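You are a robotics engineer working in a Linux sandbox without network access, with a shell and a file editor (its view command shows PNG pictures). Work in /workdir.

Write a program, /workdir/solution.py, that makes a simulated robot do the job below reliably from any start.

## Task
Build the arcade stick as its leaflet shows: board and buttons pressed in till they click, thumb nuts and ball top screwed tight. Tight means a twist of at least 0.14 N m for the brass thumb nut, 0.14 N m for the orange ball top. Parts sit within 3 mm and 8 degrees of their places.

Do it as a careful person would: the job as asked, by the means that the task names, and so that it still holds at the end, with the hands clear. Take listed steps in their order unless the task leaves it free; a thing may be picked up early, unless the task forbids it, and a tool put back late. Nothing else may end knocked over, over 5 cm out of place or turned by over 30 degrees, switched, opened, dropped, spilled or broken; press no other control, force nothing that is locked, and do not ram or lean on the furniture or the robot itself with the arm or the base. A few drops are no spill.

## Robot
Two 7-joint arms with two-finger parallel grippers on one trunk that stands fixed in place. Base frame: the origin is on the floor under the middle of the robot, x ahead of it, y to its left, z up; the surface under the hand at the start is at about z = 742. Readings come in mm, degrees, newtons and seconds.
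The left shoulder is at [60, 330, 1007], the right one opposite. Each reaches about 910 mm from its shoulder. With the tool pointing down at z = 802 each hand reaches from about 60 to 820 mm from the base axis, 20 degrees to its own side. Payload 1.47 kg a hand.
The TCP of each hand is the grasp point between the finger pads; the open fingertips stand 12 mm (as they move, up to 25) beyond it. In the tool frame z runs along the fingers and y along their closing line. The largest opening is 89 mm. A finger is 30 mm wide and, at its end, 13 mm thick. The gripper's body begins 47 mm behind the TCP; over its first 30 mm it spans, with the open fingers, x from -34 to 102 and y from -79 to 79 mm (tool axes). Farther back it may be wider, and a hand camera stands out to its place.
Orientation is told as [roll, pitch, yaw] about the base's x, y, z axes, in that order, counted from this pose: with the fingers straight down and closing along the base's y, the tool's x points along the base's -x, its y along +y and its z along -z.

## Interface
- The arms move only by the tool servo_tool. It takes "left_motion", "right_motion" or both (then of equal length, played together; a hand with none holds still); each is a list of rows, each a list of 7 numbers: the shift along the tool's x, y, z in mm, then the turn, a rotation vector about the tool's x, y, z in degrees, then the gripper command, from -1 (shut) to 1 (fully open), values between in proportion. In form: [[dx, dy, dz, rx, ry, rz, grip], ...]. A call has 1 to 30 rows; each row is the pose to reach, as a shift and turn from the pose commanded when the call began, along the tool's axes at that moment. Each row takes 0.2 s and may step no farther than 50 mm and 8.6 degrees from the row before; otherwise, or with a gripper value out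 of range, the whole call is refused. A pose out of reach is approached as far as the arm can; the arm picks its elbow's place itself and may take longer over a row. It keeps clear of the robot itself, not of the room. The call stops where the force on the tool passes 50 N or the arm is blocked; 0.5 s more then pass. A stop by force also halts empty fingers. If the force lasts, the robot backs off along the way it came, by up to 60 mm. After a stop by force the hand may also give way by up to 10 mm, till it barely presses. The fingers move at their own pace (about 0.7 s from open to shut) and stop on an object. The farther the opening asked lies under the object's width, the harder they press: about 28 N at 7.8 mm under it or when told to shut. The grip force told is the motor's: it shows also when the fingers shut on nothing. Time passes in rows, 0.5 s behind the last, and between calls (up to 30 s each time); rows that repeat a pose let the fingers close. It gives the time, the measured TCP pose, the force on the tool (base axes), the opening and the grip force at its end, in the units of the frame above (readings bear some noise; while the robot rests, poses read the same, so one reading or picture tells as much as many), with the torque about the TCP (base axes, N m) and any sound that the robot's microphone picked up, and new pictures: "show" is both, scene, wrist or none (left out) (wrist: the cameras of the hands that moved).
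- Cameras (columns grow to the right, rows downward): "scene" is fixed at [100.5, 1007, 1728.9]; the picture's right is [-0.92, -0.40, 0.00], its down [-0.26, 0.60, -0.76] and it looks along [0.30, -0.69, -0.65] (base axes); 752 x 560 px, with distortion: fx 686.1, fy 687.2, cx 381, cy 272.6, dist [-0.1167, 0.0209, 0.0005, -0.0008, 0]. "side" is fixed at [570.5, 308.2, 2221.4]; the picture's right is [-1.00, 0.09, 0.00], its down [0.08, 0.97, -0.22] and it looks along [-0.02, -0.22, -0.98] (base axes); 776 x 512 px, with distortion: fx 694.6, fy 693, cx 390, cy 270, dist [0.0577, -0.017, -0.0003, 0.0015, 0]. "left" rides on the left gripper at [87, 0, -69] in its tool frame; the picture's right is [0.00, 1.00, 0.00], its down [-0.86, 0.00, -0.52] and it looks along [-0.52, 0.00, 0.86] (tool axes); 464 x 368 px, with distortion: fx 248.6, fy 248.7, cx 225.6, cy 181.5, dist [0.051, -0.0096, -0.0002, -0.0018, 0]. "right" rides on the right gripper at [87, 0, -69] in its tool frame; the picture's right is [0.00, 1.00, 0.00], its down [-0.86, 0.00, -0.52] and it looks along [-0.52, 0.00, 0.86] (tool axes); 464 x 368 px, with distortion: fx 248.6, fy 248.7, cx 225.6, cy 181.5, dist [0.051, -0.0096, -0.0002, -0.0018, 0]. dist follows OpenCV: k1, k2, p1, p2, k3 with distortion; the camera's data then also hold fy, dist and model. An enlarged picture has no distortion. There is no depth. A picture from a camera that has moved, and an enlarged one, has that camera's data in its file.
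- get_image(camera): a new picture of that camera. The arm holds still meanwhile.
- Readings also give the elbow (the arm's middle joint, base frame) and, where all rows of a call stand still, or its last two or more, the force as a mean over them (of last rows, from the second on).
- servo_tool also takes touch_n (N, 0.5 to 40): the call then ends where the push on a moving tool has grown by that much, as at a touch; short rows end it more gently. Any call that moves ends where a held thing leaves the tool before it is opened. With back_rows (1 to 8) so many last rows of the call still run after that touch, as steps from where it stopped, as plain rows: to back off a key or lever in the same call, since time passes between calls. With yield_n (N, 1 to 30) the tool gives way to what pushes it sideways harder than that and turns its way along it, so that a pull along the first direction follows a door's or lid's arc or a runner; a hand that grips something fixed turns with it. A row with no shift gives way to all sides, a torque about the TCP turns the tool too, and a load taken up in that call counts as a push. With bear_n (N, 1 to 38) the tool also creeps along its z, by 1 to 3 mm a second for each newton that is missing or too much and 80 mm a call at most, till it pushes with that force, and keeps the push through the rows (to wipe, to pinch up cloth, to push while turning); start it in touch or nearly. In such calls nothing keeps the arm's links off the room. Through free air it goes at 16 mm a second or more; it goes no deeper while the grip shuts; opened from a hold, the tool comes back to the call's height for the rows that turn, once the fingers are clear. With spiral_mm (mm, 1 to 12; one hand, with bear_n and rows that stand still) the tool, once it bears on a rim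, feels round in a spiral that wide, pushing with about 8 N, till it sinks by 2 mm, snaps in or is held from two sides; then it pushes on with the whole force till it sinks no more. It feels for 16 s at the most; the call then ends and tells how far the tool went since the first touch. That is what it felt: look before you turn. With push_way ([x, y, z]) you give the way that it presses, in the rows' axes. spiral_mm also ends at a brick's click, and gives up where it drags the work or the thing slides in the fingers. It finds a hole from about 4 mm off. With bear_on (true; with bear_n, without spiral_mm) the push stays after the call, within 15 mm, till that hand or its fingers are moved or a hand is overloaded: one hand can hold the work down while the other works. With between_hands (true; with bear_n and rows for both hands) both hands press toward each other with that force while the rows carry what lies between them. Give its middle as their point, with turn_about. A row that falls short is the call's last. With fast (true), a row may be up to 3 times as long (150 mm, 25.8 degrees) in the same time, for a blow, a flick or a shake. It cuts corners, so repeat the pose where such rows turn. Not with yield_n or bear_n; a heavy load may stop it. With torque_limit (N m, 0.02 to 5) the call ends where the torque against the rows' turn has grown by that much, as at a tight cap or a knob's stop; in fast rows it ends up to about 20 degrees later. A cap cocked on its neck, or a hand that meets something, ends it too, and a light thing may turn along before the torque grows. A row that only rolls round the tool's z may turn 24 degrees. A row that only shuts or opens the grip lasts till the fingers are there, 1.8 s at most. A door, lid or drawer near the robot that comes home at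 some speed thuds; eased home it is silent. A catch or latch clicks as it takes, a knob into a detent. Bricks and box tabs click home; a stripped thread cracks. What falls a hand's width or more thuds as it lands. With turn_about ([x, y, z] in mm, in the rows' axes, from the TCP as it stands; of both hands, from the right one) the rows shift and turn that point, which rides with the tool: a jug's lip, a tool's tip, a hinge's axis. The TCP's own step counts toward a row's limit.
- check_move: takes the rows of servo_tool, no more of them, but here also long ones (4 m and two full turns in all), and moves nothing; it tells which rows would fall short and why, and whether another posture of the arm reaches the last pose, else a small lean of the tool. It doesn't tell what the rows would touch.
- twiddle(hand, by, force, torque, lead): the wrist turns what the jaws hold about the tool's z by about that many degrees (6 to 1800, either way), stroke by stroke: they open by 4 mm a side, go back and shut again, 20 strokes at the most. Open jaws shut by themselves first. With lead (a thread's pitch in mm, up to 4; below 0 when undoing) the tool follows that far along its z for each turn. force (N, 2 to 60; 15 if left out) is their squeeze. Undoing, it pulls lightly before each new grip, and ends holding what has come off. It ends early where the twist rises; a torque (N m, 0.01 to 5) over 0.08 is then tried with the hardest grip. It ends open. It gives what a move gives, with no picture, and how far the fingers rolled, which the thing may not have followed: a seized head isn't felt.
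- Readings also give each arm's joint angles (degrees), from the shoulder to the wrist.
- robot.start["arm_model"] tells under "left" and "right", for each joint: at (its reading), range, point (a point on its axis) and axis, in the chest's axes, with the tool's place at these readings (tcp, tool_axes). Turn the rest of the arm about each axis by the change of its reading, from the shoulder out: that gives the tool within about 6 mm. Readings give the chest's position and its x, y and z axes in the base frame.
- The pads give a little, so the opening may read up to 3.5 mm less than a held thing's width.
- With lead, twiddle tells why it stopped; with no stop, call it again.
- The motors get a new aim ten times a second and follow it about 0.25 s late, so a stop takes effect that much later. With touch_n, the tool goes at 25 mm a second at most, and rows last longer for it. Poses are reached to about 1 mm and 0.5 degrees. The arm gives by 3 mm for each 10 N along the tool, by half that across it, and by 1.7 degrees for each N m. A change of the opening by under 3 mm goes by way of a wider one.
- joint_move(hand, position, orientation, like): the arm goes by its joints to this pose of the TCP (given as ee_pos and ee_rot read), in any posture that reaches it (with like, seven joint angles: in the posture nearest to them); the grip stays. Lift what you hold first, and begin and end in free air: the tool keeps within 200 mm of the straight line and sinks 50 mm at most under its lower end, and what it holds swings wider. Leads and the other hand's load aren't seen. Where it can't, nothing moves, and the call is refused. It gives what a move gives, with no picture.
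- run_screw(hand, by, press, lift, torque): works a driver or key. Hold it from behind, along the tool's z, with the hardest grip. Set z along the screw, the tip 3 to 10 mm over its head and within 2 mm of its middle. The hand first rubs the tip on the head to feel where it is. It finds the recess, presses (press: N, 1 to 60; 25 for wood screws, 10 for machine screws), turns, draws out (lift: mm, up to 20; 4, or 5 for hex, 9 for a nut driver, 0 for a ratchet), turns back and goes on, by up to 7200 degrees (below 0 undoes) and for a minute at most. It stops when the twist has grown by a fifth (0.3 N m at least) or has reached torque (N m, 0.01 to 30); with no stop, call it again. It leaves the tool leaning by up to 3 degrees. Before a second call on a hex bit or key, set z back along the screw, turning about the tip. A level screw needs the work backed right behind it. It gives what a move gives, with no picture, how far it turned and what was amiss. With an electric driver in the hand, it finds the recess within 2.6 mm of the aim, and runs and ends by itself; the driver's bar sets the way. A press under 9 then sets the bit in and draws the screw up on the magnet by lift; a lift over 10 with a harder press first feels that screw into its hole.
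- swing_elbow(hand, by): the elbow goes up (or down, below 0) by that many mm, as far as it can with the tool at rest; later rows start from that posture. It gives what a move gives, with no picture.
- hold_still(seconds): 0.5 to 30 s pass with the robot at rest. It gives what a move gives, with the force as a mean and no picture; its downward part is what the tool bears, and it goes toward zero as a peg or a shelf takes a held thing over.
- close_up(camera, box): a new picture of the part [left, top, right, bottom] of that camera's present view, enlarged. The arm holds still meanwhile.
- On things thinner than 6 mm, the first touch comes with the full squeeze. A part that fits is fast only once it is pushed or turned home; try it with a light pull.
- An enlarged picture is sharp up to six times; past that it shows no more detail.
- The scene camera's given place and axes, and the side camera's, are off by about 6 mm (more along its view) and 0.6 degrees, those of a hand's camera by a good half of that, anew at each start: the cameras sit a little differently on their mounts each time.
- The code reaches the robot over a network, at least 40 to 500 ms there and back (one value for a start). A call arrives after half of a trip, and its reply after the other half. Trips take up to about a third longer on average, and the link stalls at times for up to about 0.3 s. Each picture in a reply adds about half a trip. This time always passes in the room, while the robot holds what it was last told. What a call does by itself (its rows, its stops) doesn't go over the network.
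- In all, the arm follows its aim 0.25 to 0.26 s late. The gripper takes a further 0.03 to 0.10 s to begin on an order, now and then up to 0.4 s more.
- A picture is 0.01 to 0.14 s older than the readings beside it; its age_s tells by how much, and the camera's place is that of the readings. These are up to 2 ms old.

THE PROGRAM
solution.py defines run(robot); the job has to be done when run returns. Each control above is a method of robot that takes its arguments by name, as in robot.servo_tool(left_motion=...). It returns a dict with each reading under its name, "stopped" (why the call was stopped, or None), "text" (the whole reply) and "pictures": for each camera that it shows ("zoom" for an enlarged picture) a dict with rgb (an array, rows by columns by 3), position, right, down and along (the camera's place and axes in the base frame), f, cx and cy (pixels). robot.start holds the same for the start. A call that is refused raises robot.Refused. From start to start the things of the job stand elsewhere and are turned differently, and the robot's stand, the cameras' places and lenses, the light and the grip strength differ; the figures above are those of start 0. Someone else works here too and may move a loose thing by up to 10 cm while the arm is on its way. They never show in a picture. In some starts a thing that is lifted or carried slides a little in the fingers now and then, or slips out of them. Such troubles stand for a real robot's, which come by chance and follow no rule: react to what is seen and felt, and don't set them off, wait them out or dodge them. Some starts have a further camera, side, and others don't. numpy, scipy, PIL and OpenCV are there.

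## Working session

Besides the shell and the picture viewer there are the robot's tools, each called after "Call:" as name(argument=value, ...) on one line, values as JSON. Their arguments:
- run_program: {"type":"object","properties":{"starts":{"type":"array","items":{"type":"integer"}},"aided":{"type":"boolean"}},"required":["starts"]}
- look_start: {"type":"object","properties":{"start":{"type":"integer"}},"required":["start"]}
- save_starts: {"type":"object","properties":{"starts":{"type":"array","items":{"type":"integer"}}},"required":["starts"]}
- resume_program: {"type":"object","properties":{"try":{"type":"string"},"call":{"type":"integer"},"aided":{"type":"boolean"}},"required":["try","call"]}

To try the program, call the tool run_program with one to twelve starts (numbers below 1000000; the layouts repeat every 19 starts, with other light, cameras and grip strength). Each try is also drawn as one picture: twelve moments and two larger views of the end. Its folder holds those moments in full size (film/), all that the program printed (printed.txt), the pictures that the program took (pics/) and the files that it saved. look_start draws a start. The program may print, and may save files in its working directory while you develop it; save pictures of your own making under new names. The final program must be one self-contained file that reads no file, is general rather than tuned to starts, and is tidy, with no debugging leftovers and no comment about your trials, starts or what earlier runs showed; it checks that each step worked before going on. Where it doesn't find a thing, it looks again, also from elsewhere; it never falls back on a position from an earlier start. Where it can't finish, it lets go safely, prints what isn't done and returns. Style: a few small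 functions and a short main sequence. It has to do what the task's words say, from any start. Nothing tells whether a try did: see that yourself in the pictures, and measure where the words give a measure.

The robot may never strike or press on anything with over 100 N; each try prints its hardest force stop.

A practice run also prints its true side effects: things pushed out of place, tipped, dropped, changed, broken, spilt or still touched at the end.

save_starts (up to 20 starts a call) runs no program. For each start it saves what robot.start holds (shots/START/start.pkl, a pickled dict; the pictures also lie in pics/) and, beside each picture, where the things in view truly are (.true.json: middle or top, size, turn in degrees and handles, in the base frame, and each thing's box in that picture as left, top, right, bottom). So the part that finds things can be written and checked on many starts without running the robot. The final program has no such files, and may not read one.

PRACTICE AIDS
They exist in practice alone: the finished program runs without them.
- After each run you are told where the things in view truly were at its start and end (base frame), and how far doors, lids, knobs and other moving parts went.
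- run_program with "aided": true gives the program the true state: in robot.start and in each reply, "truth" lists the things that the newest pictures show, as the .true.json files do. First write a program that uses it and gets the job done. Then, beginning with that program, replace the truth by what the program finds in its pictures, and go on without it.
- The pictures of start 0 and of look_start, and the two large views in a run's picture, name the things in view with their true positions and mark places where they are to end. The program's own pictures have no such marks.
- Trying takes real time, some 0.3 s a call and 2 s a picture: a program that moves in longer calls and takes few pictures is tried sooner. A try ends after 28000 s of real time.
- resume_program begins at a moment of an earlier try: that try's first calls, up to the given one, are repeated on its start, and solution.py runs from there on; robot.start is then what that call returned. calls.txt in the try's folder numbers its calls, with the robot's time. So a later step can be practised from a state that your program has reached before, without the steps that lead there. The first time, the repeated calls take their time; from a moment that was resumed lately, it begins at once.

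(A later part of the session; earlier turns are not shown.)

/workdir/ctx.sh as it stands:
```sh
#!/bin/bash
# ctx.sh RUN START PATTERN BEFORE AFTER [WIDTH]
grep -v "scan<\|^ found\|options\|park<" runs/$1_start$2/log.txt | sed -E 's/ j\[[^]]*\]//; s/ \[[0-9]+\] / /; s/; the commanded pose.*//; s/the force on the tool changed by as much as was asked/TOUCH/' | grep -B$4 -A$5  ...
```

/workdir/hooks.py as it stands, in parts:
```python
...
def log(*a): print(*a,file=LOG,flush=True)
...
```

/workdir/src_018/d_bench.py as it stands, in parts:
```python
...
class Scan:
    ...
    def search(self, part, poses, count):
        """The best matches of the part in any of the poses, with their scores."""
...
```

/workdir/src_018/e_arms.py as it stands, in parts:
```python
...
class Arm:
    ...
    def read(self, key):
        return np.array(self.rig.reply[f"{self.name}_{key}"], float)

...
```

View /workdir/v/a.png

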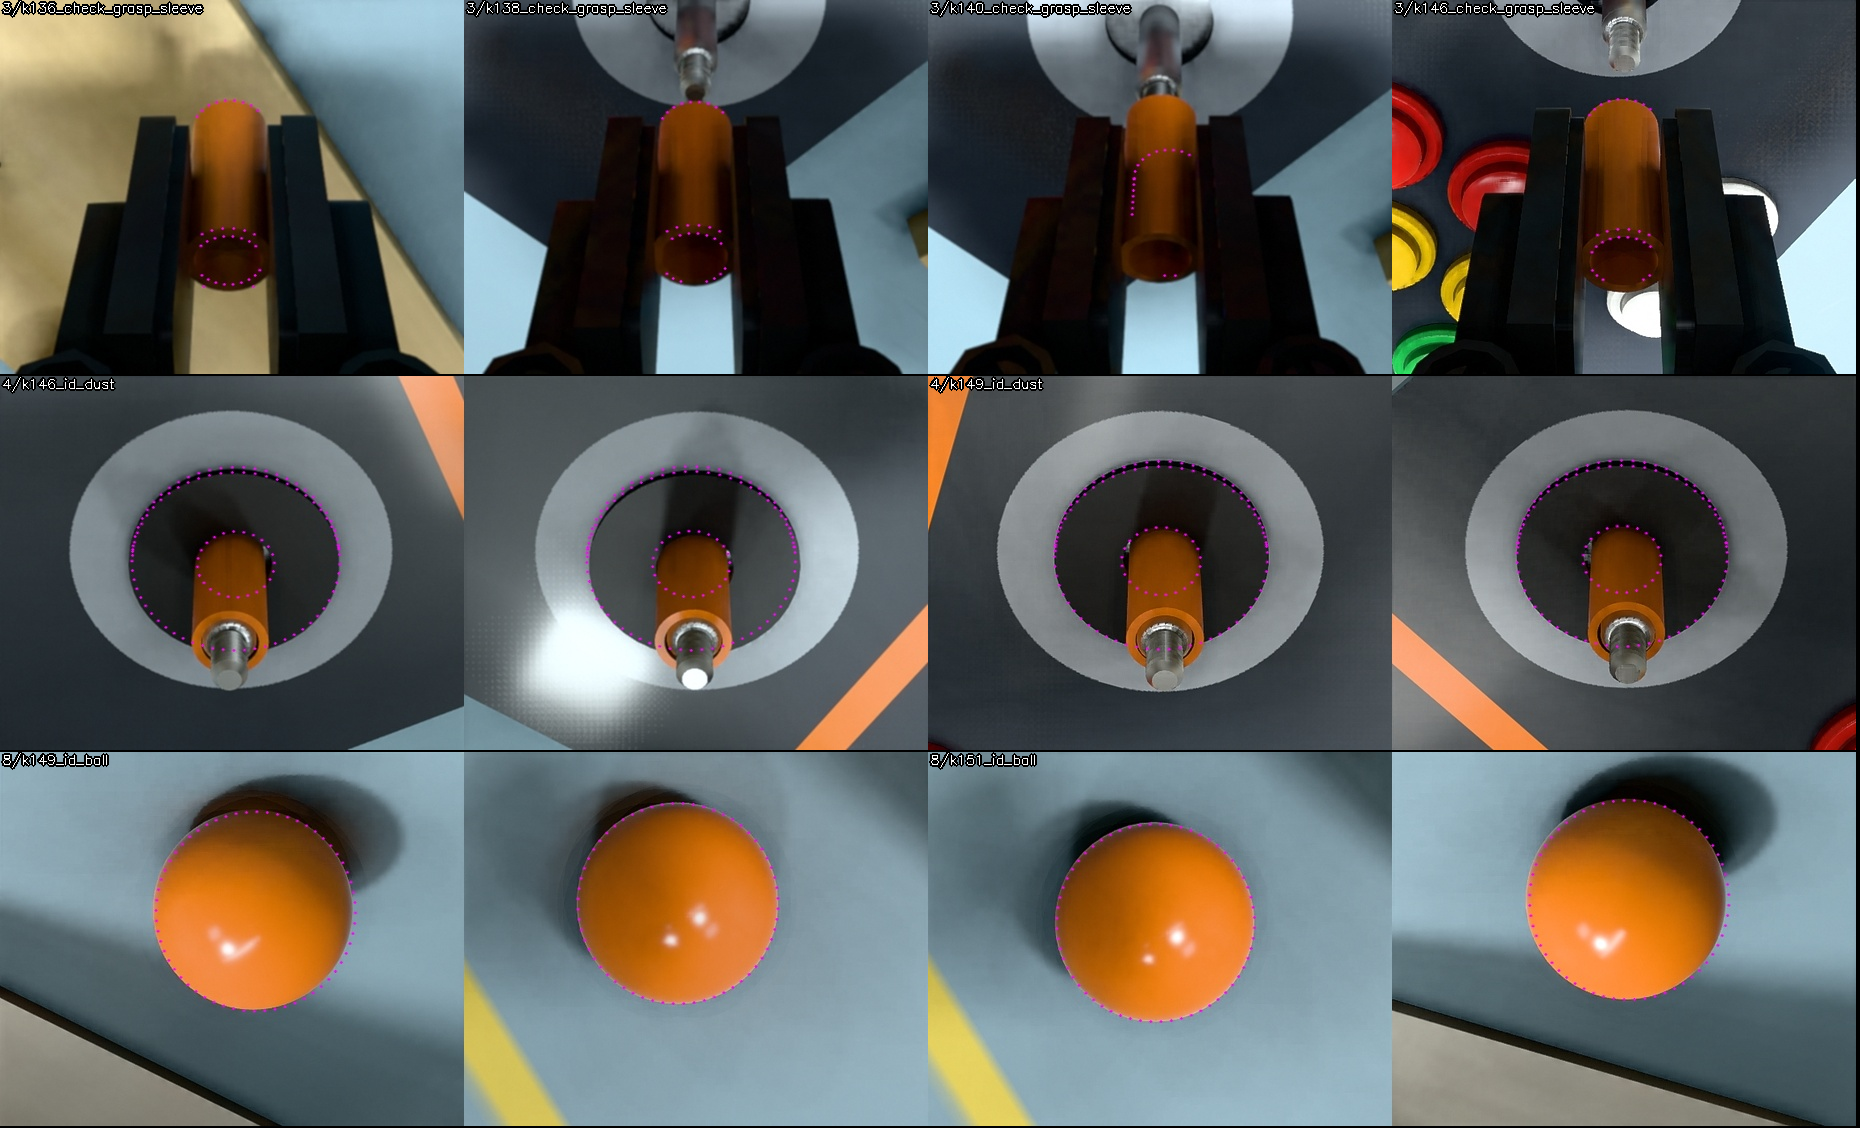

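```bash
cd /workdir && cat > st.py <<'EOF'
import re,glob,sys,numpy as np,collections
D=collections.defaultdict(list)
for f in sorted(glob.glob('runs/%s_start*/log.txt'%sys.argv[1])):
    L=open(f).read().split('\n')
    for i,l in enumerate(L):
        m=re.search(r'(k\d+)_check_grasp_(\w+) q ([\d.]+) .*tilt ([\d.]+) moved (\[.*?\])',l)
        if not m: continue
        n=re.search(r'free q ([\d.]+) .*tilt ([\d.]+) moved (\[.*?\])',L[i+1])
        a,b=np.array(eval(m[5])),np.array(eval(n[3])); name=m[2] if m[2] not in('red','yellow','green','blue') else 'button'
        D[name].append([float(m[3]),float(n[1]),np.hypot(*a[:2]),b[2],float(n[2])])
        if np.hypot(*a[:2])>1.6 or abs(b[2])>1.6 or float(n[2])>2.5: print(f.split('/')[1],m[1],m[2],'level',m[3],a,m[4],'free',n[1],b,n[2])
np.set_printoptions(precision=2,suppress=True)
for k,v in D.items(): v=np.array(v); print(k,len(v),'q',np.percentile(v[:,0],[0,10,50]),np.percentile(v[:,1],[0,10,50]),'xy',np.percentile(v[:,2],[50,90]),'z',np.percentile(v[:,3],[10,50,90]),'tilt',np.percentile(v[:,4],[50,90]))
EOF
python3 st.py 018
```

```text
018_start0 k019 top level 0.88 [ 1.9  -0.68 -0.  ] 0.1 free 0.88 [ 1.85 -0.68 -0.24] 0.1
018_start0 k040 thumb level 0.81 [0.18 0.42 0.  ] 19.1 free 0.84 [ 0.25  0.5  -0.12] 18.8
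018_start0 k083 yellow level 0.77 [-0.06 -0.3   0.  ] 0.0 free 0.77 [-0.71 -0.84  0.57] 5.0
018_start0 k085 yellow level 0.77 [ 0.03 -0.04  0.  ] 0.4 free 0.90 [-0.03  0.63 -0.2 ] 4.5
018_start12 k135 sleeve level 0.79 [ 0.01 -0.05  0.  ] 0.2 free 0.68 [-0.79 -0.68  1.01] 2.8
018_start13 k010 lever level 0.59 [-0.45 -2.05  0.  ] 0.0 free 0.60 [-0.36 -1.97  0.22] 0.2
018_start13 k056 thumb level 0.84 [ 0.38  0.06 -0.  ] 89.9 free 0.91 [-1.06  0.17 -0.67] 90.0
018_start13 k094 green level 0.80 [ 0.22 -0.23  0.  ] 0.1 free 0.81 [ 0.04 -0.32  1.22] 4.7
018_start13 k096 green level 0.65 [0.05 0.02 0.  ] 0.2 free 0.85 [-0.1   0.07 -0.79] 3.7
018_start13 k136 white level 0.64 [ 1.39 -1.44 -0.  ] 0.0 free 0.88 [ 2.03 -1.43  0.68] 2.7
018_start14 k013 board level 0.65 [ 0.4  -2.11  0.  ] 0.0 free 0.69 [-0.36 -1.66  0.93] 2.0
018_start14 k042 thumb level 0.85 [-0.55  0.15  0.  ] 0.0 free 0.88 [-0.65  2.13 -1.52] 8.0
018_start14 k061 thumb level 0.70 [-1.23  0.56  0.  ] 0.1 free 0.86 [-0.72  1.41  0.45] 4.3
018_start14 k076 red level 0.71 [0.7  1.81 0.  ] 0.0 free 0.74 [0.53 1.58 0.32] 1.0
018_start14 k083 yellow level 0.71 [-1.28  1.87  0.  ] 0.0 free 0.83 [-1.31  1.91  0.46] 0.8
018_start14 k118 blue level 0.72 [-0.15  1.09  0.  ] 0.1 free 0.66 [-0.68  1.5   0.69] 5.2
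018_start14 k147 sleeve level 0.92 [-1.42 -0.82  0.  ] 0.0 free 0.92 [-1.24 -0.57  0.31] 0.5
018_start14 k153 sleeve level 0.50 [-0.6   1.54  0.  ] 0.0 free 0.59 [-0.73  1.72  0.1 ] 1.3
018_start16 k035 thumb level 0.75 [0.4  0.47 0.  ] 0.0 free 0.92 [1.01 0.6  0.27] 2.7
018_start16 k066 red level 0.61 [0.06 0.12 0.  ] 0.0 free 0.66 [-1.42 -0.37  0.13] 5.6
018_start16 k068 red level 0.55 [-0.32 -0.01  0.  ] 0.4 free 0.84 [-0.53  0.89  0.03] 4.5
018_start18 k038 thumb level 0.89 [-0.03 -2.24  0.  ] 0.3 free 0.94 [ 0.14 -2.53  0.21] 1.1
018_start18 k052 thumb level 0.84 [ 0.93 -0.6   0.  ] 0.1 free 0.87 [ 0.56 -1.52  0.73] 3.5
018_start18 k073 yellow level 0.69 [1.86 0.69 0.  ] 0.0 free 0.79 [2.29 0.82 0.43] 1.3
018_start18 k089 green level 0.72 [-0.47  2.35 -0.  ] 0.1 free 0.74 [-0.44  1.28 -1.13] 0.5
018_start18 k094 green level 0.78 [ 0.35 -0.71  0.  ] 0.1 free 0.79 [-0.25 -1.13  2.4 ] 2.1
018_start18 k096 green level 0.74 [-0.02 -0.05  0.  ] 0.2 free 0.74 [-0.55 -0.45  1.66] 1.0
018_start18 k101 blue level 0.77 [ 1.61 -1.16  0.  ] 0.3 free 0.84 [ 1.37 -1.76 -0.2 ] 1.0
018_start3 k058 thumb level 0.78 [ 1.63 -1.81 -0.  ] 0.1 free 0.85 [ 1.42 -1.97 -0.25] 1.6
018_start3 k094 green level 0.72 [-0.31  1.65  0.  ] 0.0 free 0.81 [-1.01  1.38 -0.17] 1.3
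018_start3 k108 blue level 0.76 [ 0.05 -0.27  0.  ] 0.0 free 0.82 [-0.7  -0.65  0.72] 5.2
018_start3 k110 blue level 0.73 [0.01 0.04 0.  ] 0.1 free 0.87 [-0.07  0.4  -0.73] 4.3
018_start3 k115 blue level 0.69 [-0.49  0.24  0.  ] 0.1 free 0.81 [-0.96  0.38  1.27] 5.3
018_start3 k117 blue level 0.66 [ 0.11 -0.02 -0.  ] 0.3 free 0.82 [-0.08  0.04 -1.16] 4.1
018_start3 k136 sleeve level 0.53 [ 0.26  0.04 -0.  ] 0.0 free 0.65 [-0.85 -1.76  3.23] 1.8
018_start3 k138 sleeve level 0.59 [ 0.07 -0.12  0.  ] 0.5 free 0.84 [-1.36 -1.4   2.98] 0.9
018_start3 k140 sleeve level 0.00 [6.22 8.   0.  ] 0.3 free 0.00 [6.22 8.   0.  ] 0.3
018_start4 k020 top level 0.38 [ 1.98  0.71 -0.  ] 0.4 free 0.91 [-0.72  0.22 -3.29] 2.8
018_start4 k039 thumb level 0.87 [0.08 0.53 0.  ] 0.0 free 0.83 [-2.47  0.03 -2.22] 9.8
018_start4 k042 thumb level 0.95 [ 1.96 -0.77  0.  ] 0.1 free 0.90 [ 2.1  -0.45  0.32] 0.4
018_start4 k049 thumb level 0.89 [-0.18 -2.24 -0.  ] 0.1 free 0.92 [ 0.27 -2.28 -0.23] 1.0
018_start5 k076 red level 0.66 [0.16 0.12 0.  ] 0.0 free 0.64 [-0.51 -1.19  0.55] 6.0
018_start5 k121 blue level 0.61 [-0.24 -0.77  0.  ] 0.0 free 0.66 [-1.25 -1.46  0.72] 5.8
018_start6 k023 top level 0.88 [ 1.55 -1.28 -0.  ] 0.1 free 0.90 [ 1.55 -1.29 -0.08] 0.1
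018_start6 k039 thumb level 0.22 [7.95 7.04 0.  ] 0.0 free 0.24 [12.62  1.93  2.7 ] 15.3
018_start6 k121 blue level 0.72 [-0.   -0.22  0.  ] 0.0 free 0.76 [-0.7   1.06  0.34] 5.7
018_start6 k123 blue level 0.69 [0.03 0.05 0.  ] 0.2 free 0.81 [ 0.34  0.92 -0.28] 4.6
018_start6 k128 blue level 0.73 [-0.69  0.1   0.  ] 0.0 free 0.80 [-1.59 -0.39  0.82] 5.6
018_start7 k019 top level 0.84 [1.74 0.43 0.  ] 0.1 free 0.85 [1.78 0.48 0.19] 0.1
018_start7 k075 yellow level 0.72 [ 0.19 -0.65  0.  ] 0.0 free 0.73 [ 0.47 -0.85  1.01] 5.0
018_start7 k077 yellow level 0.56 [ 0.02 -0.3  -0.  ] 0.3 free 0.76 [-0.11  0.18 -0.73] 4.3
018_start7 k096 green level 0.75 [-1.14  1.35  0.  ] 0.0 free 0.77 [-1.38  0.79  0.02] 1.1
018_start7 k098 green level 0.70 [-0.06  0.07  0.  ] 0.1 free 0.72 [-0.14  1.16  3.6 ] 2.9
018_start7 k110 blue level 0.70 [-0.17 -1.04 -0.  ] 0.0 free 0.56 [-0.95 -1.09  0.66] 5.2
018_start7 k129 white level 0.71 [ 1.82 -1.27  0.  ] 0.0 free 0.78 [ 1.85 -1.51  0.33] 0.9
018_start7 k131 white level 0.54 [ 0.21 -1.2   0.  ] 0.3 free 0.83 [ 0.07 -0.12  1.94] 1.1
018_start8 k014 board level 0.49 [-0.63  2.06  0.  ] 0.1 free 0.74 [-0.27  1.09 -1.98] 0.7
018_start8 k051 thumb level 0.93 [ 0.06  0.2  -0.  ] 0.1 free 0.90 [-1.16  1.58 -1.78] 7.4
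018_start8 k090 green level 0.78 [ 1.7   1.38 -0.  ] 0.0 free 0.81 [ 0.24  0.61 -0.32] 5.0
018_start8 k092 green level 0.72 [-0.04 -0.33  0.  ] 0.2 free 0.88 [ 0.43  0.54 -0.01] 4.3
018_start8 k104 blue level 0.76 [-0.27  0.24  0.  ] 0.1 free 0.74 [-0.99  0.51  0.91] 5.0
018_start8 k158 ball level 0.54 [2.96 3.07 0.  ] 0.1 free 1.00 [-0.18 -0.3   6.23] 0.3
lever 24 q [0.47 0.5  0.59] [0.51 0.54 0.61] xy [0.19 0.88] z [0.14 0.26 0.45] tilt [0.3 0.4]
board 24 q [0.46 0.49 0.57] [0.59 0.63 0.71] xy [0.25 1.21] z [0.14 0.68 1.02] tilt [1.1 1.8]
top 32 q [0.38 0.78 0.84] [0.76 0.8  0.88] xy [0.29 1.77] z [-0.13 -0.03  0.11] tilt [0.2  0.58]
thumb 110 q [0.22 0.8  0.88] [0.24 0.83 0.91] xy [0.2  1.14] z [-0.49 -0.02  0.36] tilt [0.75 2.  ]
button 198 q [0.54 0.63 0.76] [0.56 0.72 0.83] xy [0.19 1.07] z [-0.19  0.2   0.7 ] tilt [1.1  4.16]
white 49 q [0.54 0.67 0.77] [0.67 0.74 0.87] xy [0.2  1.18] z [-0.05  0.23  0.7 ] tilt [1.2  1.72]
sleeve 32 q [0.   0.54 0.85] [0.   0.69 0.86] xy [0.45 1.51] z [-0.28  0.36  0.69] tilt [0.4  1.29]
dust 22 q [0.63 0.65 0.79] [0.66 0.71 0.84] xy [0.12 0.95] z [-0.39  0.06  0.42] tilt [0.9  1.49]
ball 25 q [0.54 0.85 0.95] [0.74 0.89 0.97] xy [0.33 1.06] z [-0.08  0.24  0.63] tilt [0.1 0.3]
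```

```bash
cd /workdir && ./ctx.sh 018 13 "green button isn't" 3 26 | grep -v "travel<go_to_best.*o8[89]"; grep "found green" runs/018_start13/log.txt; echo; ./ctx.sh 018 13 "has moved" 6 6 | grep -v "travel<go_to_best.*o8[89]"; echo == 6; ./ctx.sh 018 6 "board isn't" 3 5 | grep -v "travel<go_to_best.*o8[89]"; grep "found board" runs/018_start6/log.txt; for s in 0 3 6 7 8 14 4 12 13 5 16 18; do echo -n "$s"; grep -m1 "found white" runs/018_start$s/log.txt | cut -c20-; done; grep -H "k00[567]_id_white" runs/018_start*/log.txt | cut -c10-100
```

```text
  k099_id_green q 0.31 [308.9, 408.21, 785.21] yaw 0.1 tilt 175.5 moved [-14.16, -5.35, 26.64]
SETBACK the green button isn't where it was expected
  k100_id_green q 0.24 [231.51, -382.75, 747.3] yaw 84.0 tilt 91.1 moved [-8.57, -4.33, -11.27]
SETBACK the green button isn't where it was expected
  k101_id_green q 0.29 [317.64, 434.93, 748.31] yaw -18.8 tilt 28.4 moved [-26.84, -3.87, -10.26]
SETBACK the green button isn't where it was expected
SETBACK no green button is in sight
STEP 12 green button (62, -19, 28.5) t1595 cpu 165
  k103_id_green q 0.94 [466.07, -43.54, 742.0] yaw 0.0 tilt 0.0 moved [0.07, 0.46, -0.0]
    t1637 r work_fingers<take<mount<mount [466.0, -44.0, 830.5] [0.1, 0.0, -150.0] F[0.6, 0.8, -0.8] o47.6 
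  k104_take_green q 0.93 [466.05, -43.4, 742.0] yaw 0.0 tilt 0.0 moved [-0.02, 0.14, -0.0]
    t1640 r settle<close_on<take [465.5, -43.5, 805.6] [0.1, -0.1, -150.0] F[-0.6, 0.7, 0.5] o47.6 
    t1642 r lower<close_on<take [466.1, -42.7, 786.1] [0.1, 0.0, -150.1] F[0.4, 0.8, 0.6] o47.6 
    t1644 r work_fingers<close_on<take<mount [466.2, -42.7, 786.5] [0.1, 0.0, -150.1] F[-0.6, -0.3, 0.4] o33.4 
    t1645 r close_on<take<mount [465.6, -43.4, 816.2] [0.1, 0.0, -150.0] F[0.1, -0.5, 0.4] o33.4 
  k105_check_grasp_green q 0.75 [465.03, -43.76, 771.7] yaw -149.9 tilt 0.0 moved [-0.42, 0.33, 0.0]
      free q 0.83 [464.46, -43.5, 771.96] yaw -149.9 tilt 1.4 moved [-0.98, 0.59, 0.26]
    t1651 r travel<go_to_best [349.6, 1.4, 854.6] [0.2, 0.2, -60.7] F[0.4, -0.1, 0.4] o33.4 
  k106_follow_lid_top q 0.64 [331.18, -61.96, 792.0] yaw 89.7 tilt 0.0 moved [0.43, -0.24, 0.0] in case [-0.2, -0.4, 50.0]
  k107_check_grasp_green q 0.75 [350.0, 0.99, 810.1] yaw -60.6 tilt 0.2 moved [0.06, -0.0, 0.0] in case [63.1, -18.5, 68.1]
 found green button [([466, -44, 742], 0, 0.93), ([454, -194, 742], 0, 0.91), ([520, 142, 742], 0, 0.44), ([520, 182, 742], 0, 0.36), ([344, 441, 759], 90, 0.36)]
 found green button [([454, -194, 742], 0, 0.92), ([323, 414, 759], 90, 0.4), ([468, -44, 742], 0, 0.32), ([344, 439, 759], 90, 0.35), ([240, -378, 759], 90, 0.37)]
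 found green button [([466, -44, 742], 0, 0.94), ([312, 0, 827], 180, 0.0), ([331, 390, 759], 90, 0.4), ([344, 439, 759], 90, 0.37), ([676, -430, 795], 0, 0.25)]

  k131_id_white q 0.89 [296.95, -271.48, 742.0] yaw -0.1 tilt 0.0 moved [0.95, 0.52, 0.0]
    t1883 r work_fingers<take<mount<mount [297.2, -271.3, 830.7] [0.3, -0.2, -135.4] F[-0.7, 0.1, 0.2] o40.9 
  k132_take_white q 0.03 [289.15, -280.02, 742.0] yaw -0.1 tilt 0.0 moved [-7.79, -8.54, 0.0]
SETBACK the white button has moved
STEP 16 white button (6, 58, 28.5) t1985 cpu 204
  k134_id_white q 0.86 [375.8, -326.32, 742.0] yaw -0.0 tilt 0.0 moved [1.8, 1.68, 0.0]
    t2030 r work_fingers<take<mount<mount [374.5, -327.2, 832.0] [0.2, 0.2, -119.9] F[1.0, 0.4, 0.2] o41.5 
== 6
  k014_id_board q 0.27 [360.36, 408.07, 746.54] yaw -179.7 tilt 0.0 moved [-1.64, 6.07, -3.46]
SETBACK the board isn't where it was expected
  k015_id_board q 0.78 [616.79, 112.33, 762.0] yaw -90.0 tilt 0.0 moved [0.79, 0.33, 0.0]
 found board [([362, 402, 750], 0, 0.51), ([616, 112, 762], 0, 0.5), ([724, -290, 762], 0, 0.32), ([558, -290, 762], 0, 0.31), ([358, -450, 750], 0, 0.18)]
0 [([652, -402, 742], 0, 0.75), ([314, 326, 742], 0, 0.51), ([424, -396, 742], 0, 0.72), ([586, -534, 750], 0, 0.43), ([676, -22, 742], 0, 0.42)]
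3 [([354, 418, 742], 0, 0.63), ([620, -296, 742], 0, 0.78), ([568, 66, 742], 0, 0.76), ([492, 508, 756], 90, 0.5), ([691, -108, 756], 90, 0.4)]
6 [([362, 422, 742], 0, 0.53), ([494, -326, 742], 0, 0.76), ([556, -352, 742], 0, 0.75), ([544, 462, 756], 90, 0.53), ([740, 152, 742], 0, 0.44)]
7 [([638, -254, 742], 0, 0.77), ([316, 382, 742], 0, 0.52), ([332, -344, 742], 0, 0.71), ([700, -46, 742], 0, 0.4), ([726, 6, 750], 0, 0.31)]
8 [([434, 212, 742], 0, 0.52), ([690, -230, 742], 0, 0.74), ([558, -556, 742], 0, 0.67), ([738, -44, 742], 0, 0.44), ([730, 82, 742], 0, 0.42)]
14 [([540, -252, 742], 0, 0.78), ([398, -412, 742], 0, 0.77), ([264, 356, 742], 0, 0.47), ([536, -536, 750], 0, 0.46), ([534, -464, 750], 0, 0.45)]
4 [([418, 306, 742], 0, 0.56), ([634, -456, 742], 0, 0.75), ([706, -80, 742], 0, 0.67), ([784, -2, 742], 0, 0.38), ([536, -120, 750], 0, 0.5)]
12 [([270, 432, 742], 0, 0.59), ([540, -300, 742], 0, 0.77), ([508, -156, 742], 0, 0.77), ([654, -42, 742], 0, 0.39), ([646, 40, 750], 0, 0.39)]
13 [([298, 420, 742], 0, 0.53), ([578, -312, 742], 0, 0.74), ([296, -272, 742], 0, 0.64), ([632, -24, 742], 0, 0.4), ([538, -434, 750], 0, 0.4)]
5 [([384, 256, 742], 0, 0.58), ([496, -320, 742], 0, 0.75), ([334, -464, 742], 0, 0.75), ([580, -512, 750], 0, 0.45), ([692, 126, 742], 0, 0.41)]
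16 [([390, 358, 742], 0, 0.55), ([582, -186, 742], 0, 0.76), ([540, -120, 742], 0, 0.74), ([710, 132, 742], 0, 0.44), ([492, 456, 756], 90, 0.47)]
18 [([378, 404, 742], 0, 0.58), ([440, -314, 742], 0, 0.73), ([552, -270, 742], 0, 0.7), ([540, 490, 742], 0, 0.5), ([742, 156, 742], 0, 0.42)]
start12/log.txt:  k005_id_white q 0.88 [541.18, -301.91, 742.0] yaw -0.0 tilt 0.0 moved [1.
start12/log.txt:  k006_id_white q 0.83 [506.16, -154.75, 742.0] yaw -0.0 tilt 0.0 moved [-1
start12/log.txt:  k007_id_white q 0.43 [266.08, 428.45, 738.4] yaw -1.2 tilt 16.7 moved [-3
start13/log.txt:  k005_id_white q 0.86 [578.57, -311.44, 742.0] yaw 0.0 tilt 0.0 moved [0.5
start13/log.txt:  k006_id_white q 0.86 [296.91, -271.08, 742.0] yaw -0.1 tilt 0.0 moved [0.
start13/log.txt:  k007_id_white q 0.35 [297.89, 420.99, 780.98] yaw 0.0 tilt 176.8 moved [-
start16/log.txt:  k005_id_white q 0.87 [581.28, -185.79, 742.0] yaw -0.0 tilt 0.0 moved [-0
start16/log.txt:  k006_id_white q 0.85 [541.09, -118.81, 742.0] yaw -0.1 tilt 0.0 moved [1.
start16/log.txt:  k007_id_white q 0.32 [389.71, 351.64, 782.35] yaw 0.6 tilt 165.9 moved [-
start18/log.txt:  k005_id_white q 0.83 [439.59, -312.14, 742.0] yaw -0.1 tilt 0.0 moved [-0
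start18/log.txt:  k006_id_white q 0.80 [551.3, -271.33, 742.0] yaw -0.1 tilt 0.0 moved [-0.
start18/log.txt:  k007_id_white q 0.40 [378.06, 402.67, 781.87] yaw -0.1 tilt 174.8 moved [
start3/log.txt:  k005_id_white q 0.87 [618.76, -295.98, 742.0] yaw -0.0 tilt 0.0 moved [-1.
start3/log.txt:  k006_id_white q 0.87 [567.76, 63.19, 742.0] yaw 0.0 tilt 0.0 moved [-0.24,
start3/log.txt:  k007_id_white q 0.37 [355.0, 417.62, 782.1] yaw 0.0 tilt 179.3 moved [1.0,
start5/log.txt:  k005_id_white q 0.80 [496.8, -320.15, 742.0] yaw -0.0 tilt 0.0 moved [0.8,
start5/log.txt:  k006_id_white q 0.84 [335.43, -463.54, 742.0] yaw -0.1 tilt 0.0 moved [1.4
start5/log.txt:  k007_id_white q 0.34 [382.51, 256.66, 737.77] yaw -0.1 tilt 0.0 moved [-1.
start6/log.txt:  k005_id_white q 0.90 [494.28, -325.65, 742.0] yaw -0.1 tilt 0.0 moved [0.2
start6/log.txt:  k006_id_white q 0.91 [555.92, -352.73, 742.0] yaw -0.0 tilt 0.0 moved [-0.
start6/log.txt:  k007_id_white q 0.40 [540.17, 463.68, 751.01] yaw 0.9 tilt 94.0 moved [-3.
```

```bash
cd /workdir && ./ctx.sh 018 8 "STEP 19" 0 200 250 2 | sed -n '20,200p' | grep -v "travel<go_to_best.*o8[89]" | cut -c1-330
```

```text
    t2644 l settle<close_on<take [815.6, 189.6, 798.4] [0.1, 19.9, 165.1] F[0.3, 0.0, 0.2] o48.7 
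    t2646 l lower<close_on<take [815.6, 189.2, 772.8] [0.1, 19.9, 165.1] F[-0.3, -0.7, 0.0] o48.7 
    t2648 l work_fingers<close_on<take<mount [815.6, 189.3, 772.9] [0.0, 19.9, 165.1] F[-0.5, 1.0, 0.3] o34.4 
    t2649 l close_on<take<mount [816.2, 188.1, 803.7] [0.1, 19.9, 165.1] F[-0.2, -0.6, 0.0] o34.4 
  k153_check_grasp_ball q 1.00 [821.99, 186.53, 772.8] yaw 165.0 tilt 0.1 moved [0.21, -0.51, 0.0]
      free q 1.00 [822.05, 186.51, 772.91] yaw 165.0 tilt 0.1 moved [0.27, -0.53, 0.11]
    t2655 l travel<go_to_best [483.3, 41.0, 889.4] [-0.2, 19.7, 82.2] F[-0.4, -0.9, 0.0] o34.4 
    t2658 l travel<go_to_best [481.6, 26.6, 786.5] [0.2, 20.1, 75.3] F[-0.9, -0.6, 0.0] o34.4 
    t2660 l lower<set_down<mount [482.7, 25.8, 772.8] [0.2, 20.1, 75.3] F[0.5, 0.2, -0.1] o34.4 stopped in row 7 (left hand): TOUCH
    t2661 l work_fingers<let_go<release<set_do [482.7, 25.7, 772.8] [0.2, 20.1, 75.3] F[0.5, 0.1, 0.0] o44.8 
    t2663 l let_go<release<set_down [482.7, 25.7, 798.5] [0.2, 20.1, 75.3] F[-0.2, 0.6, -0.3] o44.8 
  k154_id_ball q 0.96 [481.13, 20.11, 742.0] yaw 75.1 tilt 0.0 moved [-0.01, 0.15, 0.0]
    t2676 l work_fingers<take<mount<mount [481.9, 20.9, 820.2] [0.1, -0.1, 120.2] F[-0.1, -0.1, 0.3] o49.0 
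  k155_take_ball q 0.97 [481.32, 20.06, 742.0] yaw 75.1 tilt 0.0 moved [0.19, -0.05, 0.0]
    t2678 l settle<close_on<take [481.5, 20.1, 800.0] [0.1, -0.1, 120.2] F[-0.4, -0.3, 0.3] o49.0 
    t2681 l lower<close_on<take [481.0, 20.0, 774.9] [0.1, -0.1, 120.3] F[0.9, 0.3, 0.3] o49.0 
    t2682 l work_fingers<close_on<take<mount [481.0, 20.0, 775.0] [0.1, -0.1, 120.2] F[-0.7, 0.2, -0.2] o34.5 
    t2684 l close_on<take<mount [479.9, 19.9, 805.0] [0.1, -0.1, 120.3] F[-0.2, -0.3, 0.2] o34.5 
  k156_check_grasp_ball q 1.00 [479.92, 19.77, 772.0] yaw 120.2 tilt 0.0 moved [-0.3, -0.18, 0.0]
      free q 1.00 [480.02, 19.61, 772.23] yaw 120.2 tilt 0.0 moved [-0.2, -0.35, 0.23]
    t2689 l travel<go_to_best [401.0, -216.7, 878.4] [0.1, -0.2, 46.3] F[0.1, 0.5, -0.7] o34.0 
  k157_follow_lid_top q 0.64 [407.71, -296.35, 792.0] yaw -88.7 tilt 0.0 moved [-0.08, -0.01, -0.0] in case [0.0, -0.1, 50.0]
  k158_check_grasp_ball q 0.54 [403.89, -213.65, 845.4] yaw 46.2 tilt 0.1 moved [2.96, 3.07, 0.0] in case [-82.8, -2.0, 103.4]
      free q 1.00 [400.75, -217.01, 851.63] yaw 46.2 tilt 0.3 moved [-0.18, -0.3, 6.23]
    t2692 l settle<insert<mount [403.0, -216.1, 862.5] [0.1, -0.2, 46.3] F[0.2, 0.4, -0.3] o34.0 
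    t2693 l settle<insert<mount [402.5, -215.4, 862.6] [-0.1, -0.9, 46.3] F[-0.7, 0.3, -0.3] o34.0 
    t2694 l settle<insert<mount [402.5, -216.3, 861.1] [0.1, -0.2, 46.3] F[-1.0, 0.1, -0.3] o34.0 
    t2696 l lower<feel_in [401.4, -216.0, 852.6] [0.0, -0.2, 46.3] F[-0.6, -0.2, 1.9] o34.0 
    t2697 l work_fingers<let_go<release<insert [401.2, -215.8, 851.4] [0.0, -0.2, 46.3] F[-0.1, 0.0, -0.5] o43.7 
    t2699 l let_go<release<insert [401.6, -215.2, 876.3] [0.0, -0.2, 46.3] F[-0.2, 0.0, -0.2] o43.7 
  k159_follow_lid_top q 0.64 [407.88, -296.1, 792.0] yaw -88.7 tilt 0.0 moved [0.16, 0.25, -0.0] in case [-0.3, 0.2, 50.0]
  k160_id_ball q 0.89 [400.93, -216.15, 825.58] yaw 46.2 tilt 0.0 moved [-1.18, 0.05, -0.72] in case [-80.1, -5.2, 83.6]
    t2722 r settle<screw<screw [401.5, -216.1, 895.1] [-0.1, 0.1, -151.9] F[0.0, 0.0, 0.4] o47.2 
    t2725 r lower<screw<screw [401.6, -216.3, 858.5] [-0.1, 0.0, -151.9] F[0.5, 0.4, -0.5] o47.2 
    t2727 r work_fingers<screw<screw<fasten [401.5, -216.3, 858.6] [-0.1, 0.1, -151.9] F[1.0, 0.6, 0.8] o34.5 
    t2729 r bear<screw<screw<fasten [401.6, -216.2, 858.6] [-0.1, 0.1, -152.0] F[-0.3, -0.6, 2.9] o34.5 
    t2792 r twiddle<tighten<screw<screw [401.8, -216.6, 856.2] [0.4, 0.2, 37.9] F[-0.7, -0.5, -0.3] o50.9 fingers rolled: 1070.0 | strokes: 7
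    t2836 r twiddle<tighten<screw<screw [401.5, -216.7, 856.3] [-0.6, 0.1, -156.0] F[-0.4, -0.1, -0.3] o50.9 fingers rolled: 364.0 | strokes: 5 | stopped: the twist at the wrist rose to the torque asked for
    t2848 r twiddle<tighten<screw<screw [402.0, -216.5, 856.6] [-0.5, 0.3, -165.1] F[1.3, -0.1, 0.0] o51.3 fingers rolled: 2.0 | strokes: 2 | stopped: the twist at the wrist rose to the torque asked for
    t2850 r work_fingers<let_go<screw<screw [402.0, -216.5, 856.6] [-0.5, 0.3, -165.1] F[-0.6, -0.4, -0.3] o61.3 
    t2851 r let_go<screw<screw [401.6, -216.8, 881.2] [-0.5, 0.3, -165.1] F[-0.3, -0.8, -0.2] o61.3 
  k161_id_ball q 0.94 [401.4, -216.38, 821.69] yaw 46.2 tilt 0.0 moved [0.47, -0.23, -0.61] in case [-79.8, -4.7, 79.7]
DONE ball top case [407.88, -296.1, 742.0] yaw -88.7 tilt 0.0
END t2865 cpu 190
```

```bash
cd /workdir && for s in 0 3 6 7 4 12 13 5 16 18; do echo "== $s"; awk '/^STEP 19/{p=1} p' runs/018_start$s/log.txt | grep -E "twiddle|id_ball|lower<feel|bear<" | sed -E 's/ j\[[^]]*\]//; s/ \[[0-9]+\] / /; s/; the commanded pose.*//; s/the force on the tool changed by as much as was asked/TOUCH/; s/\] \[[^]]*\] F/] F/; s/<[a-z_<]*//' | cut -c1-210 | tail -n +2; done
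```

```text
== 0
    t2561 l lower [369.4, -82.6, 857.4] F[-1.2, -0.8, 0.3] o34.4 stopped in row 5 (left hand): TOUCH
  k156_id_ball q 0.95 [369.6, -82.32, 825.65] yaw 45.4 tilt 0.0 moved [-0.53, 0.91, -0.65] in case [-80.9, -4.5, 83.6]
    t2587 l bear [369.6, -81.7, 859.0] F[-1.1, 0.6, 1.9] o35.0 
    t2651 l twiddle [369.1, -81.6, 856.9] F[0.8, -0.6, 0.6] o51.3 fingers rolled: 1040.0 | strokes: 7
    t2687 l twiddle [369.1, -82.4, 856.3] F[0.6, 0.0, -0.3] o51.0 fingers rolled: 352.0 | strokes: 4 | stopped: the twist at the wrist rose to the torque asked for
    t2699 l twiddle [370.0, -82.6, 856.9] F[0.4, 0.2, -1.3] o51.4 fingers rolled: 2.0 | strokes: 2 | stopped: the twist at the wrist rose to the torque asked for
  k157_id_ball q 0.93 [369.66, -82.49, 821.5] yaw 45.3 tilt 0.0 moved [0.06, -0.17, -0.8] in case [-80.7, -4.5, 79.5]
== 3
  k159_id_ball q 0.86 [519.35, -0.41, 742.0] yaw 90.4 tilt 0.0 moved [-0.26, -0.2, 0.0]
    t2449 l lower [371.4, -41.4, 858.1] F[1.1, 0.8, 2.6] o34.7 
  k165_id_ball q 0.86 [372.0, -40.72, 825.97] yaw 59.1 tilt 0.0 moved [0.17, -0.28, -0.33] in case [-79.7, -3.8, 84.0]
    t2467 l bear [372.5, -39.7, 859.0] F[-1.6, 0.4, 2.1] o34.8 
    t2531 l twiddle [372.4, -40.5, 856.9] F[0.0, -0.2, -0.3] o50.8 fingers rolled: 1080.0 | strokes: 7
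    t2566 l twiddle [372.5, -40.4, 856.9] F[0.5, 0.8, -0.3] o50.8 fingers rolled: 312.0 | strokes: 4 | stopped: the twist at the wrist rose to the torque asked for
    t2577 l twiddle [371.5, -39.8, 857.3] F[0.3, -1.1, 0.2] o51.0 fingers rolled: 2.0 | strokes: 2 | stopped: the twist at the wrist rose to the torque asked for
  k166_id_ball q 0.86 [372.07, -40.33, 821.96] yaw 59.1 tilt 0.0 moved [0.07, 0.4, -0.34] in case [-80.1, -3.8, 80.0]
== 6
    t2762 l lower [422.1, -55.5, 859.0] F[0.5, 0.0, 0.7] o34.3 stopped in row 5 (left hand): TOUCH
  k173_id_ball q 0.95 [422.58, -54.63, 825.86] yaw 55.8 tilt 0.0 moved [-0.1, -0.25, -0.44] in case [-79.7, -4.1, 83.9]
    t2783 l bear [423.3, -56.1, 859.2] F[1.0, 0.3, 2.4] o34.3 
    t2846 l twiddle [422.7, -54.0, 858.4] F[0.8, -0.4, -0.9] o51.2 fingers rolled: 1080.0 | strokes: 7
    t2883 l twiddle [423.1, -54.7, 857.9] F[0.1, 0.1, -0.1] o51.2 fingers rolled: 312.0 | strokes: 4 | stopped: the twist at the wrist rose to the torque asked for
    t2895 l twiddle [423.5, -54.8, 857.9] F[-0.1, 1.1, 0.0] o51.2 fingers rolled: 2.0 | strokes: 2 | stopped: the twist at the wrist rose to the torque asked for
  k174_id_ball q 0.96 [422.87, -54.73, 821.68] yaw 55.7 tilt 0.0 moved [0.3, -0.09, -0.62] in case [-79.7, -3.8, 79.7]
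== 7
    t2923 l lower [366.9, -44.0, 858.8] F[-1.3, -0.6, 3.1] o34.5 
  k160_id_ball q 0.89 [366.69, -44.5, 825.92] yaw 62.1 tilt 0.0 moved [0.52, -0.18, -0.38] in case [-79.8, -3.5, 83.9]
    t2945 l bear [367.6, -45.5, 860.4] F[-0.5, 0.4, 2.9] o34.2 
    t3009 l twiddle [367.2, -44.8, 859.2] F[0.5, 1.0, 0.0] o50.8 fingers rolled: 1080.0 | strokes: 7
    t3046 l twiddle [367.1, -44.5, 858.7] F[-0.1, 0.0, 0.4] o50.7 fingers rolled: 312.0 | strokes: 4 | stopped: the twist at the wrist rose to the torque asked for
    t3058 l twiddle [367.4, -44.6, 858.9] F[-0.6, -0.7, 0.3] o51.0 fingers rolled: 2.0 | strokes: 2 | stopped: the twist at the wrist rose to the torque asked for
== 4
    t1867 l lower [463.3, -151.2, 856.6] F[0.3, 0.3, 2.0] o34.6 
  k156_id_ball q 0.80 [464.65, -150.43, 826.14] yaw 56.2 tilt 0.0 moved [0.47, 0.07, -0.16] in case [-80.1, -3.5, 84.1]
    t1892 l bear [464.3, -150.4, 859.2] F[0.7, 0.3, 2.7] o34.3 
    t1955 l twiddle [464.2, -150.5, 857.2] F[-0.5, -0.3, -0.6] o50.7 fingers rolled: 1070.0 | strokes: 7
    t2000 l twiddle [464.5, -150.1, 857.0] F[0.0, -0.8, 0.9] o50.2 fingers rolled: 364.0 | strokes: 5 | stopped: the twist at the wrist rose to the torque asked for
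    t2012 l twiddle [464.6, -150.1, 857.1] F[0.2, 0.3, 0.4] o51.2 fingers rolled: 2.0 | strokes: 2 | stopped: the twist at the wrist rose to the torque asked for
  k157_id_ball q 0.93 [464.63, -150.11, 821.74] yaw 56.2 tilt 0.0 moved [-0.02, 0.33, -0.56] in case [-80.4, -3.6, 79.7]
== 12
    t1706 r lower [313.5, -287.9, 858.4] F[0.5, -0.4, 0.0] o34.3 stopped in row 5 (right hand): TOUCH
  k151_id_ball q 0.92 [313.77, -288.72, 825.37] yaw -84.0 tilt 0.0 moved [-0.03, -0.29, -0.93] in case [-80.3, -4.0, 83.4]
    t1727 r bear [314.5, -288.0, 859.1] F[-1.3, 0.2, 3.0] o34.8 
    t1794 r twiddle [313.4, -288.3, 857.1] F[0.3, 0.5, 0.0] o51.0 fingers rolled: 1110.0 | strokes: 7
    t1831 r twiddle [313.6, -287.7, 856.4] F[0.3, 0.7, 0.2] o50.7 fingers rolled: 302.0 | strokes: 4 | stopped: the twist at the wrist rose to the torque asked for
    t1843 r twiddle [314.1, -287.3, 856.7] F[-0.1, 0.4, 0.6] o50.7 fingers rolled: 2.0 | strokes: 2 | stopped: the twist at the wrist rose to the torque asked for
  k152_id_ball q 0.93 [313.49, -288.72, 821.28] yaw -84.1 tilt 0.0 moved [-0.27, -0.0, -1.02] in case [-80.3, -3.8, 79.3]
== 13
    t2236 l lower [334.0, -142.9, 858.2] F[-0.9, 0.6, 2.4] o34.7 
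  k161_id_ball q 0.98 [335.12, -141.92, 825.82] yaw 44.5 tilt 0.0 moved [0.55, -0.29, -0.48] in case [-80.3, -4.5, 83.8]
    t2259 l bear [336.4, -143.4, 860.0] F[-0.5, 0.3, 1.6] o34.6 
    t2322 l twiddle [335.0, -141.7, 857.2] F[-0.5, 0.1, -0.6] o51.2 fingers rolled: 1040.0 | strokes: 7
    t2358 l twiddle [335.5, -141.4, 857.7] F[0.1, -0.3, -0.1] o50.7 fingers rolled: 351.0 | strokes: 4 | stopped: the twist at the wrist rose to the torque asked for
    t2370 l twiddle [335.5, -141.8, 858.1] F[0.7, -0.1, 0.5] o50.7 fingers rolled: 2.0 | strokes: 2 | stopped: the twist at the wrist rose to the torque asked for
  k162_id_ball q 0.93 [334.6, -142.19, 822.34] yaw 44.5 tilt 0.0 moved [-0.52, -0.27, 0.04] in case [-80.6, -4.0, 80.3]
== 5
  k168_id_ball q 0.93 [503.78, -79.68, 742.0] yaw -0.1 tilt 0.0 moved [1.78, 0.32, -8.0]
    t2218 r lower [359.3, -315.5, 856.9] F[-0.8, -0.9, 2.4] o34.2 
  k174_id_ball q 0.91 [359.17, -316.29, 825.86] yaw -110.3 tilt 0.0 moved [-0.2, 0.88, -0.44] in case [-79.1, -3.7, 83.9]
    t2240 r bear [359.9, -315.7, 859.5] F[-1.0, 0.3, 3.6] o34.8 
    t2304 r twiddle [358.6, -316.0, 856.9] F[-0.3, 0.5, -0.3] o51.2 fingers rolled: 1110.0 | strokes: 7
    t2338 r twiddle [358.5, -316.2, 856.4] F[0.1, 0.0, -0.8] o51.2 fingers rolled: 312.0 | strokes: 4 | stopped: the twist at the wrist rose to the torque asked for
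    t2350 r twiddle [358.9, -315.9, 856.5] F[0.0, 0.5, -0.3] o51.2 fingers rolled: 2.0 | strokes: 2 | stopped: the twist at the wrist rose to the torque asked for
  k175_id_ball q 0.88 [358.51, -316.42, 821.61] yaw -110.4 tilt 0.0 moved [-0.65, -0.13, -0.69] in case [-79.3, -3.1, 79.6]
== 16
    t1710 l lower [368.3, -51.1, 857.9] F[0.8, 1.1, 2.6] o34.4 
  k147_id_ball q 0.87 [368.33, -51.53, 825.38] yaw 55.8 tilt 0.0 moved [0.32, 0.31, -0.92] in case [-80.3, -3.7, 83.4]
    t1734 l bear [368.5, -51.9, 859.0] F[-1.2, 1.6, 2.7] o34.1 
    t1798 l twiddle [368.3, -49.8, 857.4] F[0.8, 0.2, -0.4] o50.7 fingers rolled: 1080.0 | strokes: 7
    t1833 l twiddle [367.1, -51.0, 857.2] F[0.7, -0.2, -0.2] o49.9 fingers rolled: 312.0 | strokes: 4 | stopped: the twist at the wrist rose to the torque asked for
    t1845 l twiddle [367.5, -51.0, 857.6] F[0.5, 0.1, 0.0] o50.7 fingers rolled: 2.0 | strokes: 2 | stopped: the twist at the wrist rose to the torque asked for
  k148_id_ball q 0.84 [367.9, -50.8, 821.48] yaw 55.8 tilt 0.0 moved [-0.43, 0.72, -0.82] in case [-81.0, -4.2, 79.5]
== 18
    t1627 l lower [419.5, 10.1, 859.0] F[0.5, 0.2, -1.1] o34.8 
  k150_id_ball q 0.93 [419.75, 9.68, 825.75] yaw 70.5 tilt 0.0 moved [0.11, -0.44, -0.55] in case [-79.6, -3.9, 83.8]
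    t1649 l bear [419.3, 9.3, 859.4] F[0.9, 1.2, 4.7] o34.4 
    t1714 l twiddle [419.8, 9.9, 856.6] F[0.5, -0.4, -0.2] o50.8 fingers rolled: 1080.0 | strokes: 7
    t1758 l twiddle [420.1, 8.6, 856.5] F[0.0, 1.0, -0.4] o51.2 fingers rolled: 344.0 | strokes: 5 | stopped: the twist at the wrist rose to the torque asked for
    t1770 l twiddle [420.1, 8.9, 856.6] F[-0.2, -0.1, -0.6] o50.8 fingers rolled: 2.0 | strokes: 2 | stopped: the twist at the wrist rose to the torque asked for
  k151_id_ball q 0.93 [419.89, 9.02, 822.36] yaw 70.4 tilt 0.0 moved [0.14, -0.66, 0.06] in case [-78.9, -3.7, 80.4]
```

```bash
cd /workdir && ls shots/0/pics shots/5/pics; ls pics v | head -40; ls runs | tr '\n' ' '; python3 - <<'EOF'
import cv2,numpy as np,glob
ims=[]
for s in range(19):
    f=glob.glob(f'/workdir/shots/{s}/pics/*scene.png')[0]; im=cv2.imread(f)
    c=im[110:370,170:400].copy(); c=cv2.resize(c,None,fx=1.6,fy=1.6,interpolation=cv2.INTER_CUBIC); cv2.putText(c,str(s),(3,20),0,0.7,(0,0,255),2); ims.append(c)
ims.append(0*ims[0])
cv2.imwrite('/workdir/v/a.png',np.vstack([np.hstack(ims[k:k+5]) for k in range(0,20,5)]))
EOF
```

```text
shots/0/pics:
000_left.json
000_left.png
000_left.true.json
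000_right.json
000_right.png
000_right.true.json
000_scene.json
000_scene.png
000_scene.true.json
000_side.json
000_side.png
000_side.true.json

shots/5/pics:
000_left.json
000_left.png
000_left.true.json
000_right.json
000_right.png
000_right.true.json
000_scene.json
000_scene.png
000_scene.true.json
000_side.json
000_side.png
000_side.true.json
pics:

v:
a.png
h0.png
h17.png
h4.png
h5.png
scene0.png
scene1.png
scene2.png
scene3.png
side0.png
side1.png
side2.png
side3.png
002_start0 003_start0 004_start0 005_start0 006_start11 006_start17 006_start8 007_start0 008_start0 009_start10 009_start13 010_start17 011_start17 012_start17 013_start17 014_start0 014_start1 014_start10 014_start11 014_start12 014_start13 014_start15 014_start17 014_start2 014_start4 014_start5 014_start9 015_start11 016_start0 016_start12 016_start13 016_start14 016_start16 016_start17 016_start18 016_start2 016_start3 016_start5 016_start7 016_start8 017_start0 017_start1 017_start10 017_start11 017_start12 017_start13 017_start15 017_start17 017_start2 017_start4 017_start5 017_start9 018_start0 018_start12 018_start13 018_start14 018_start16 018_start18 018_start3 018_start4 018_start5 018_start6 018_start7 018_start8 
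```

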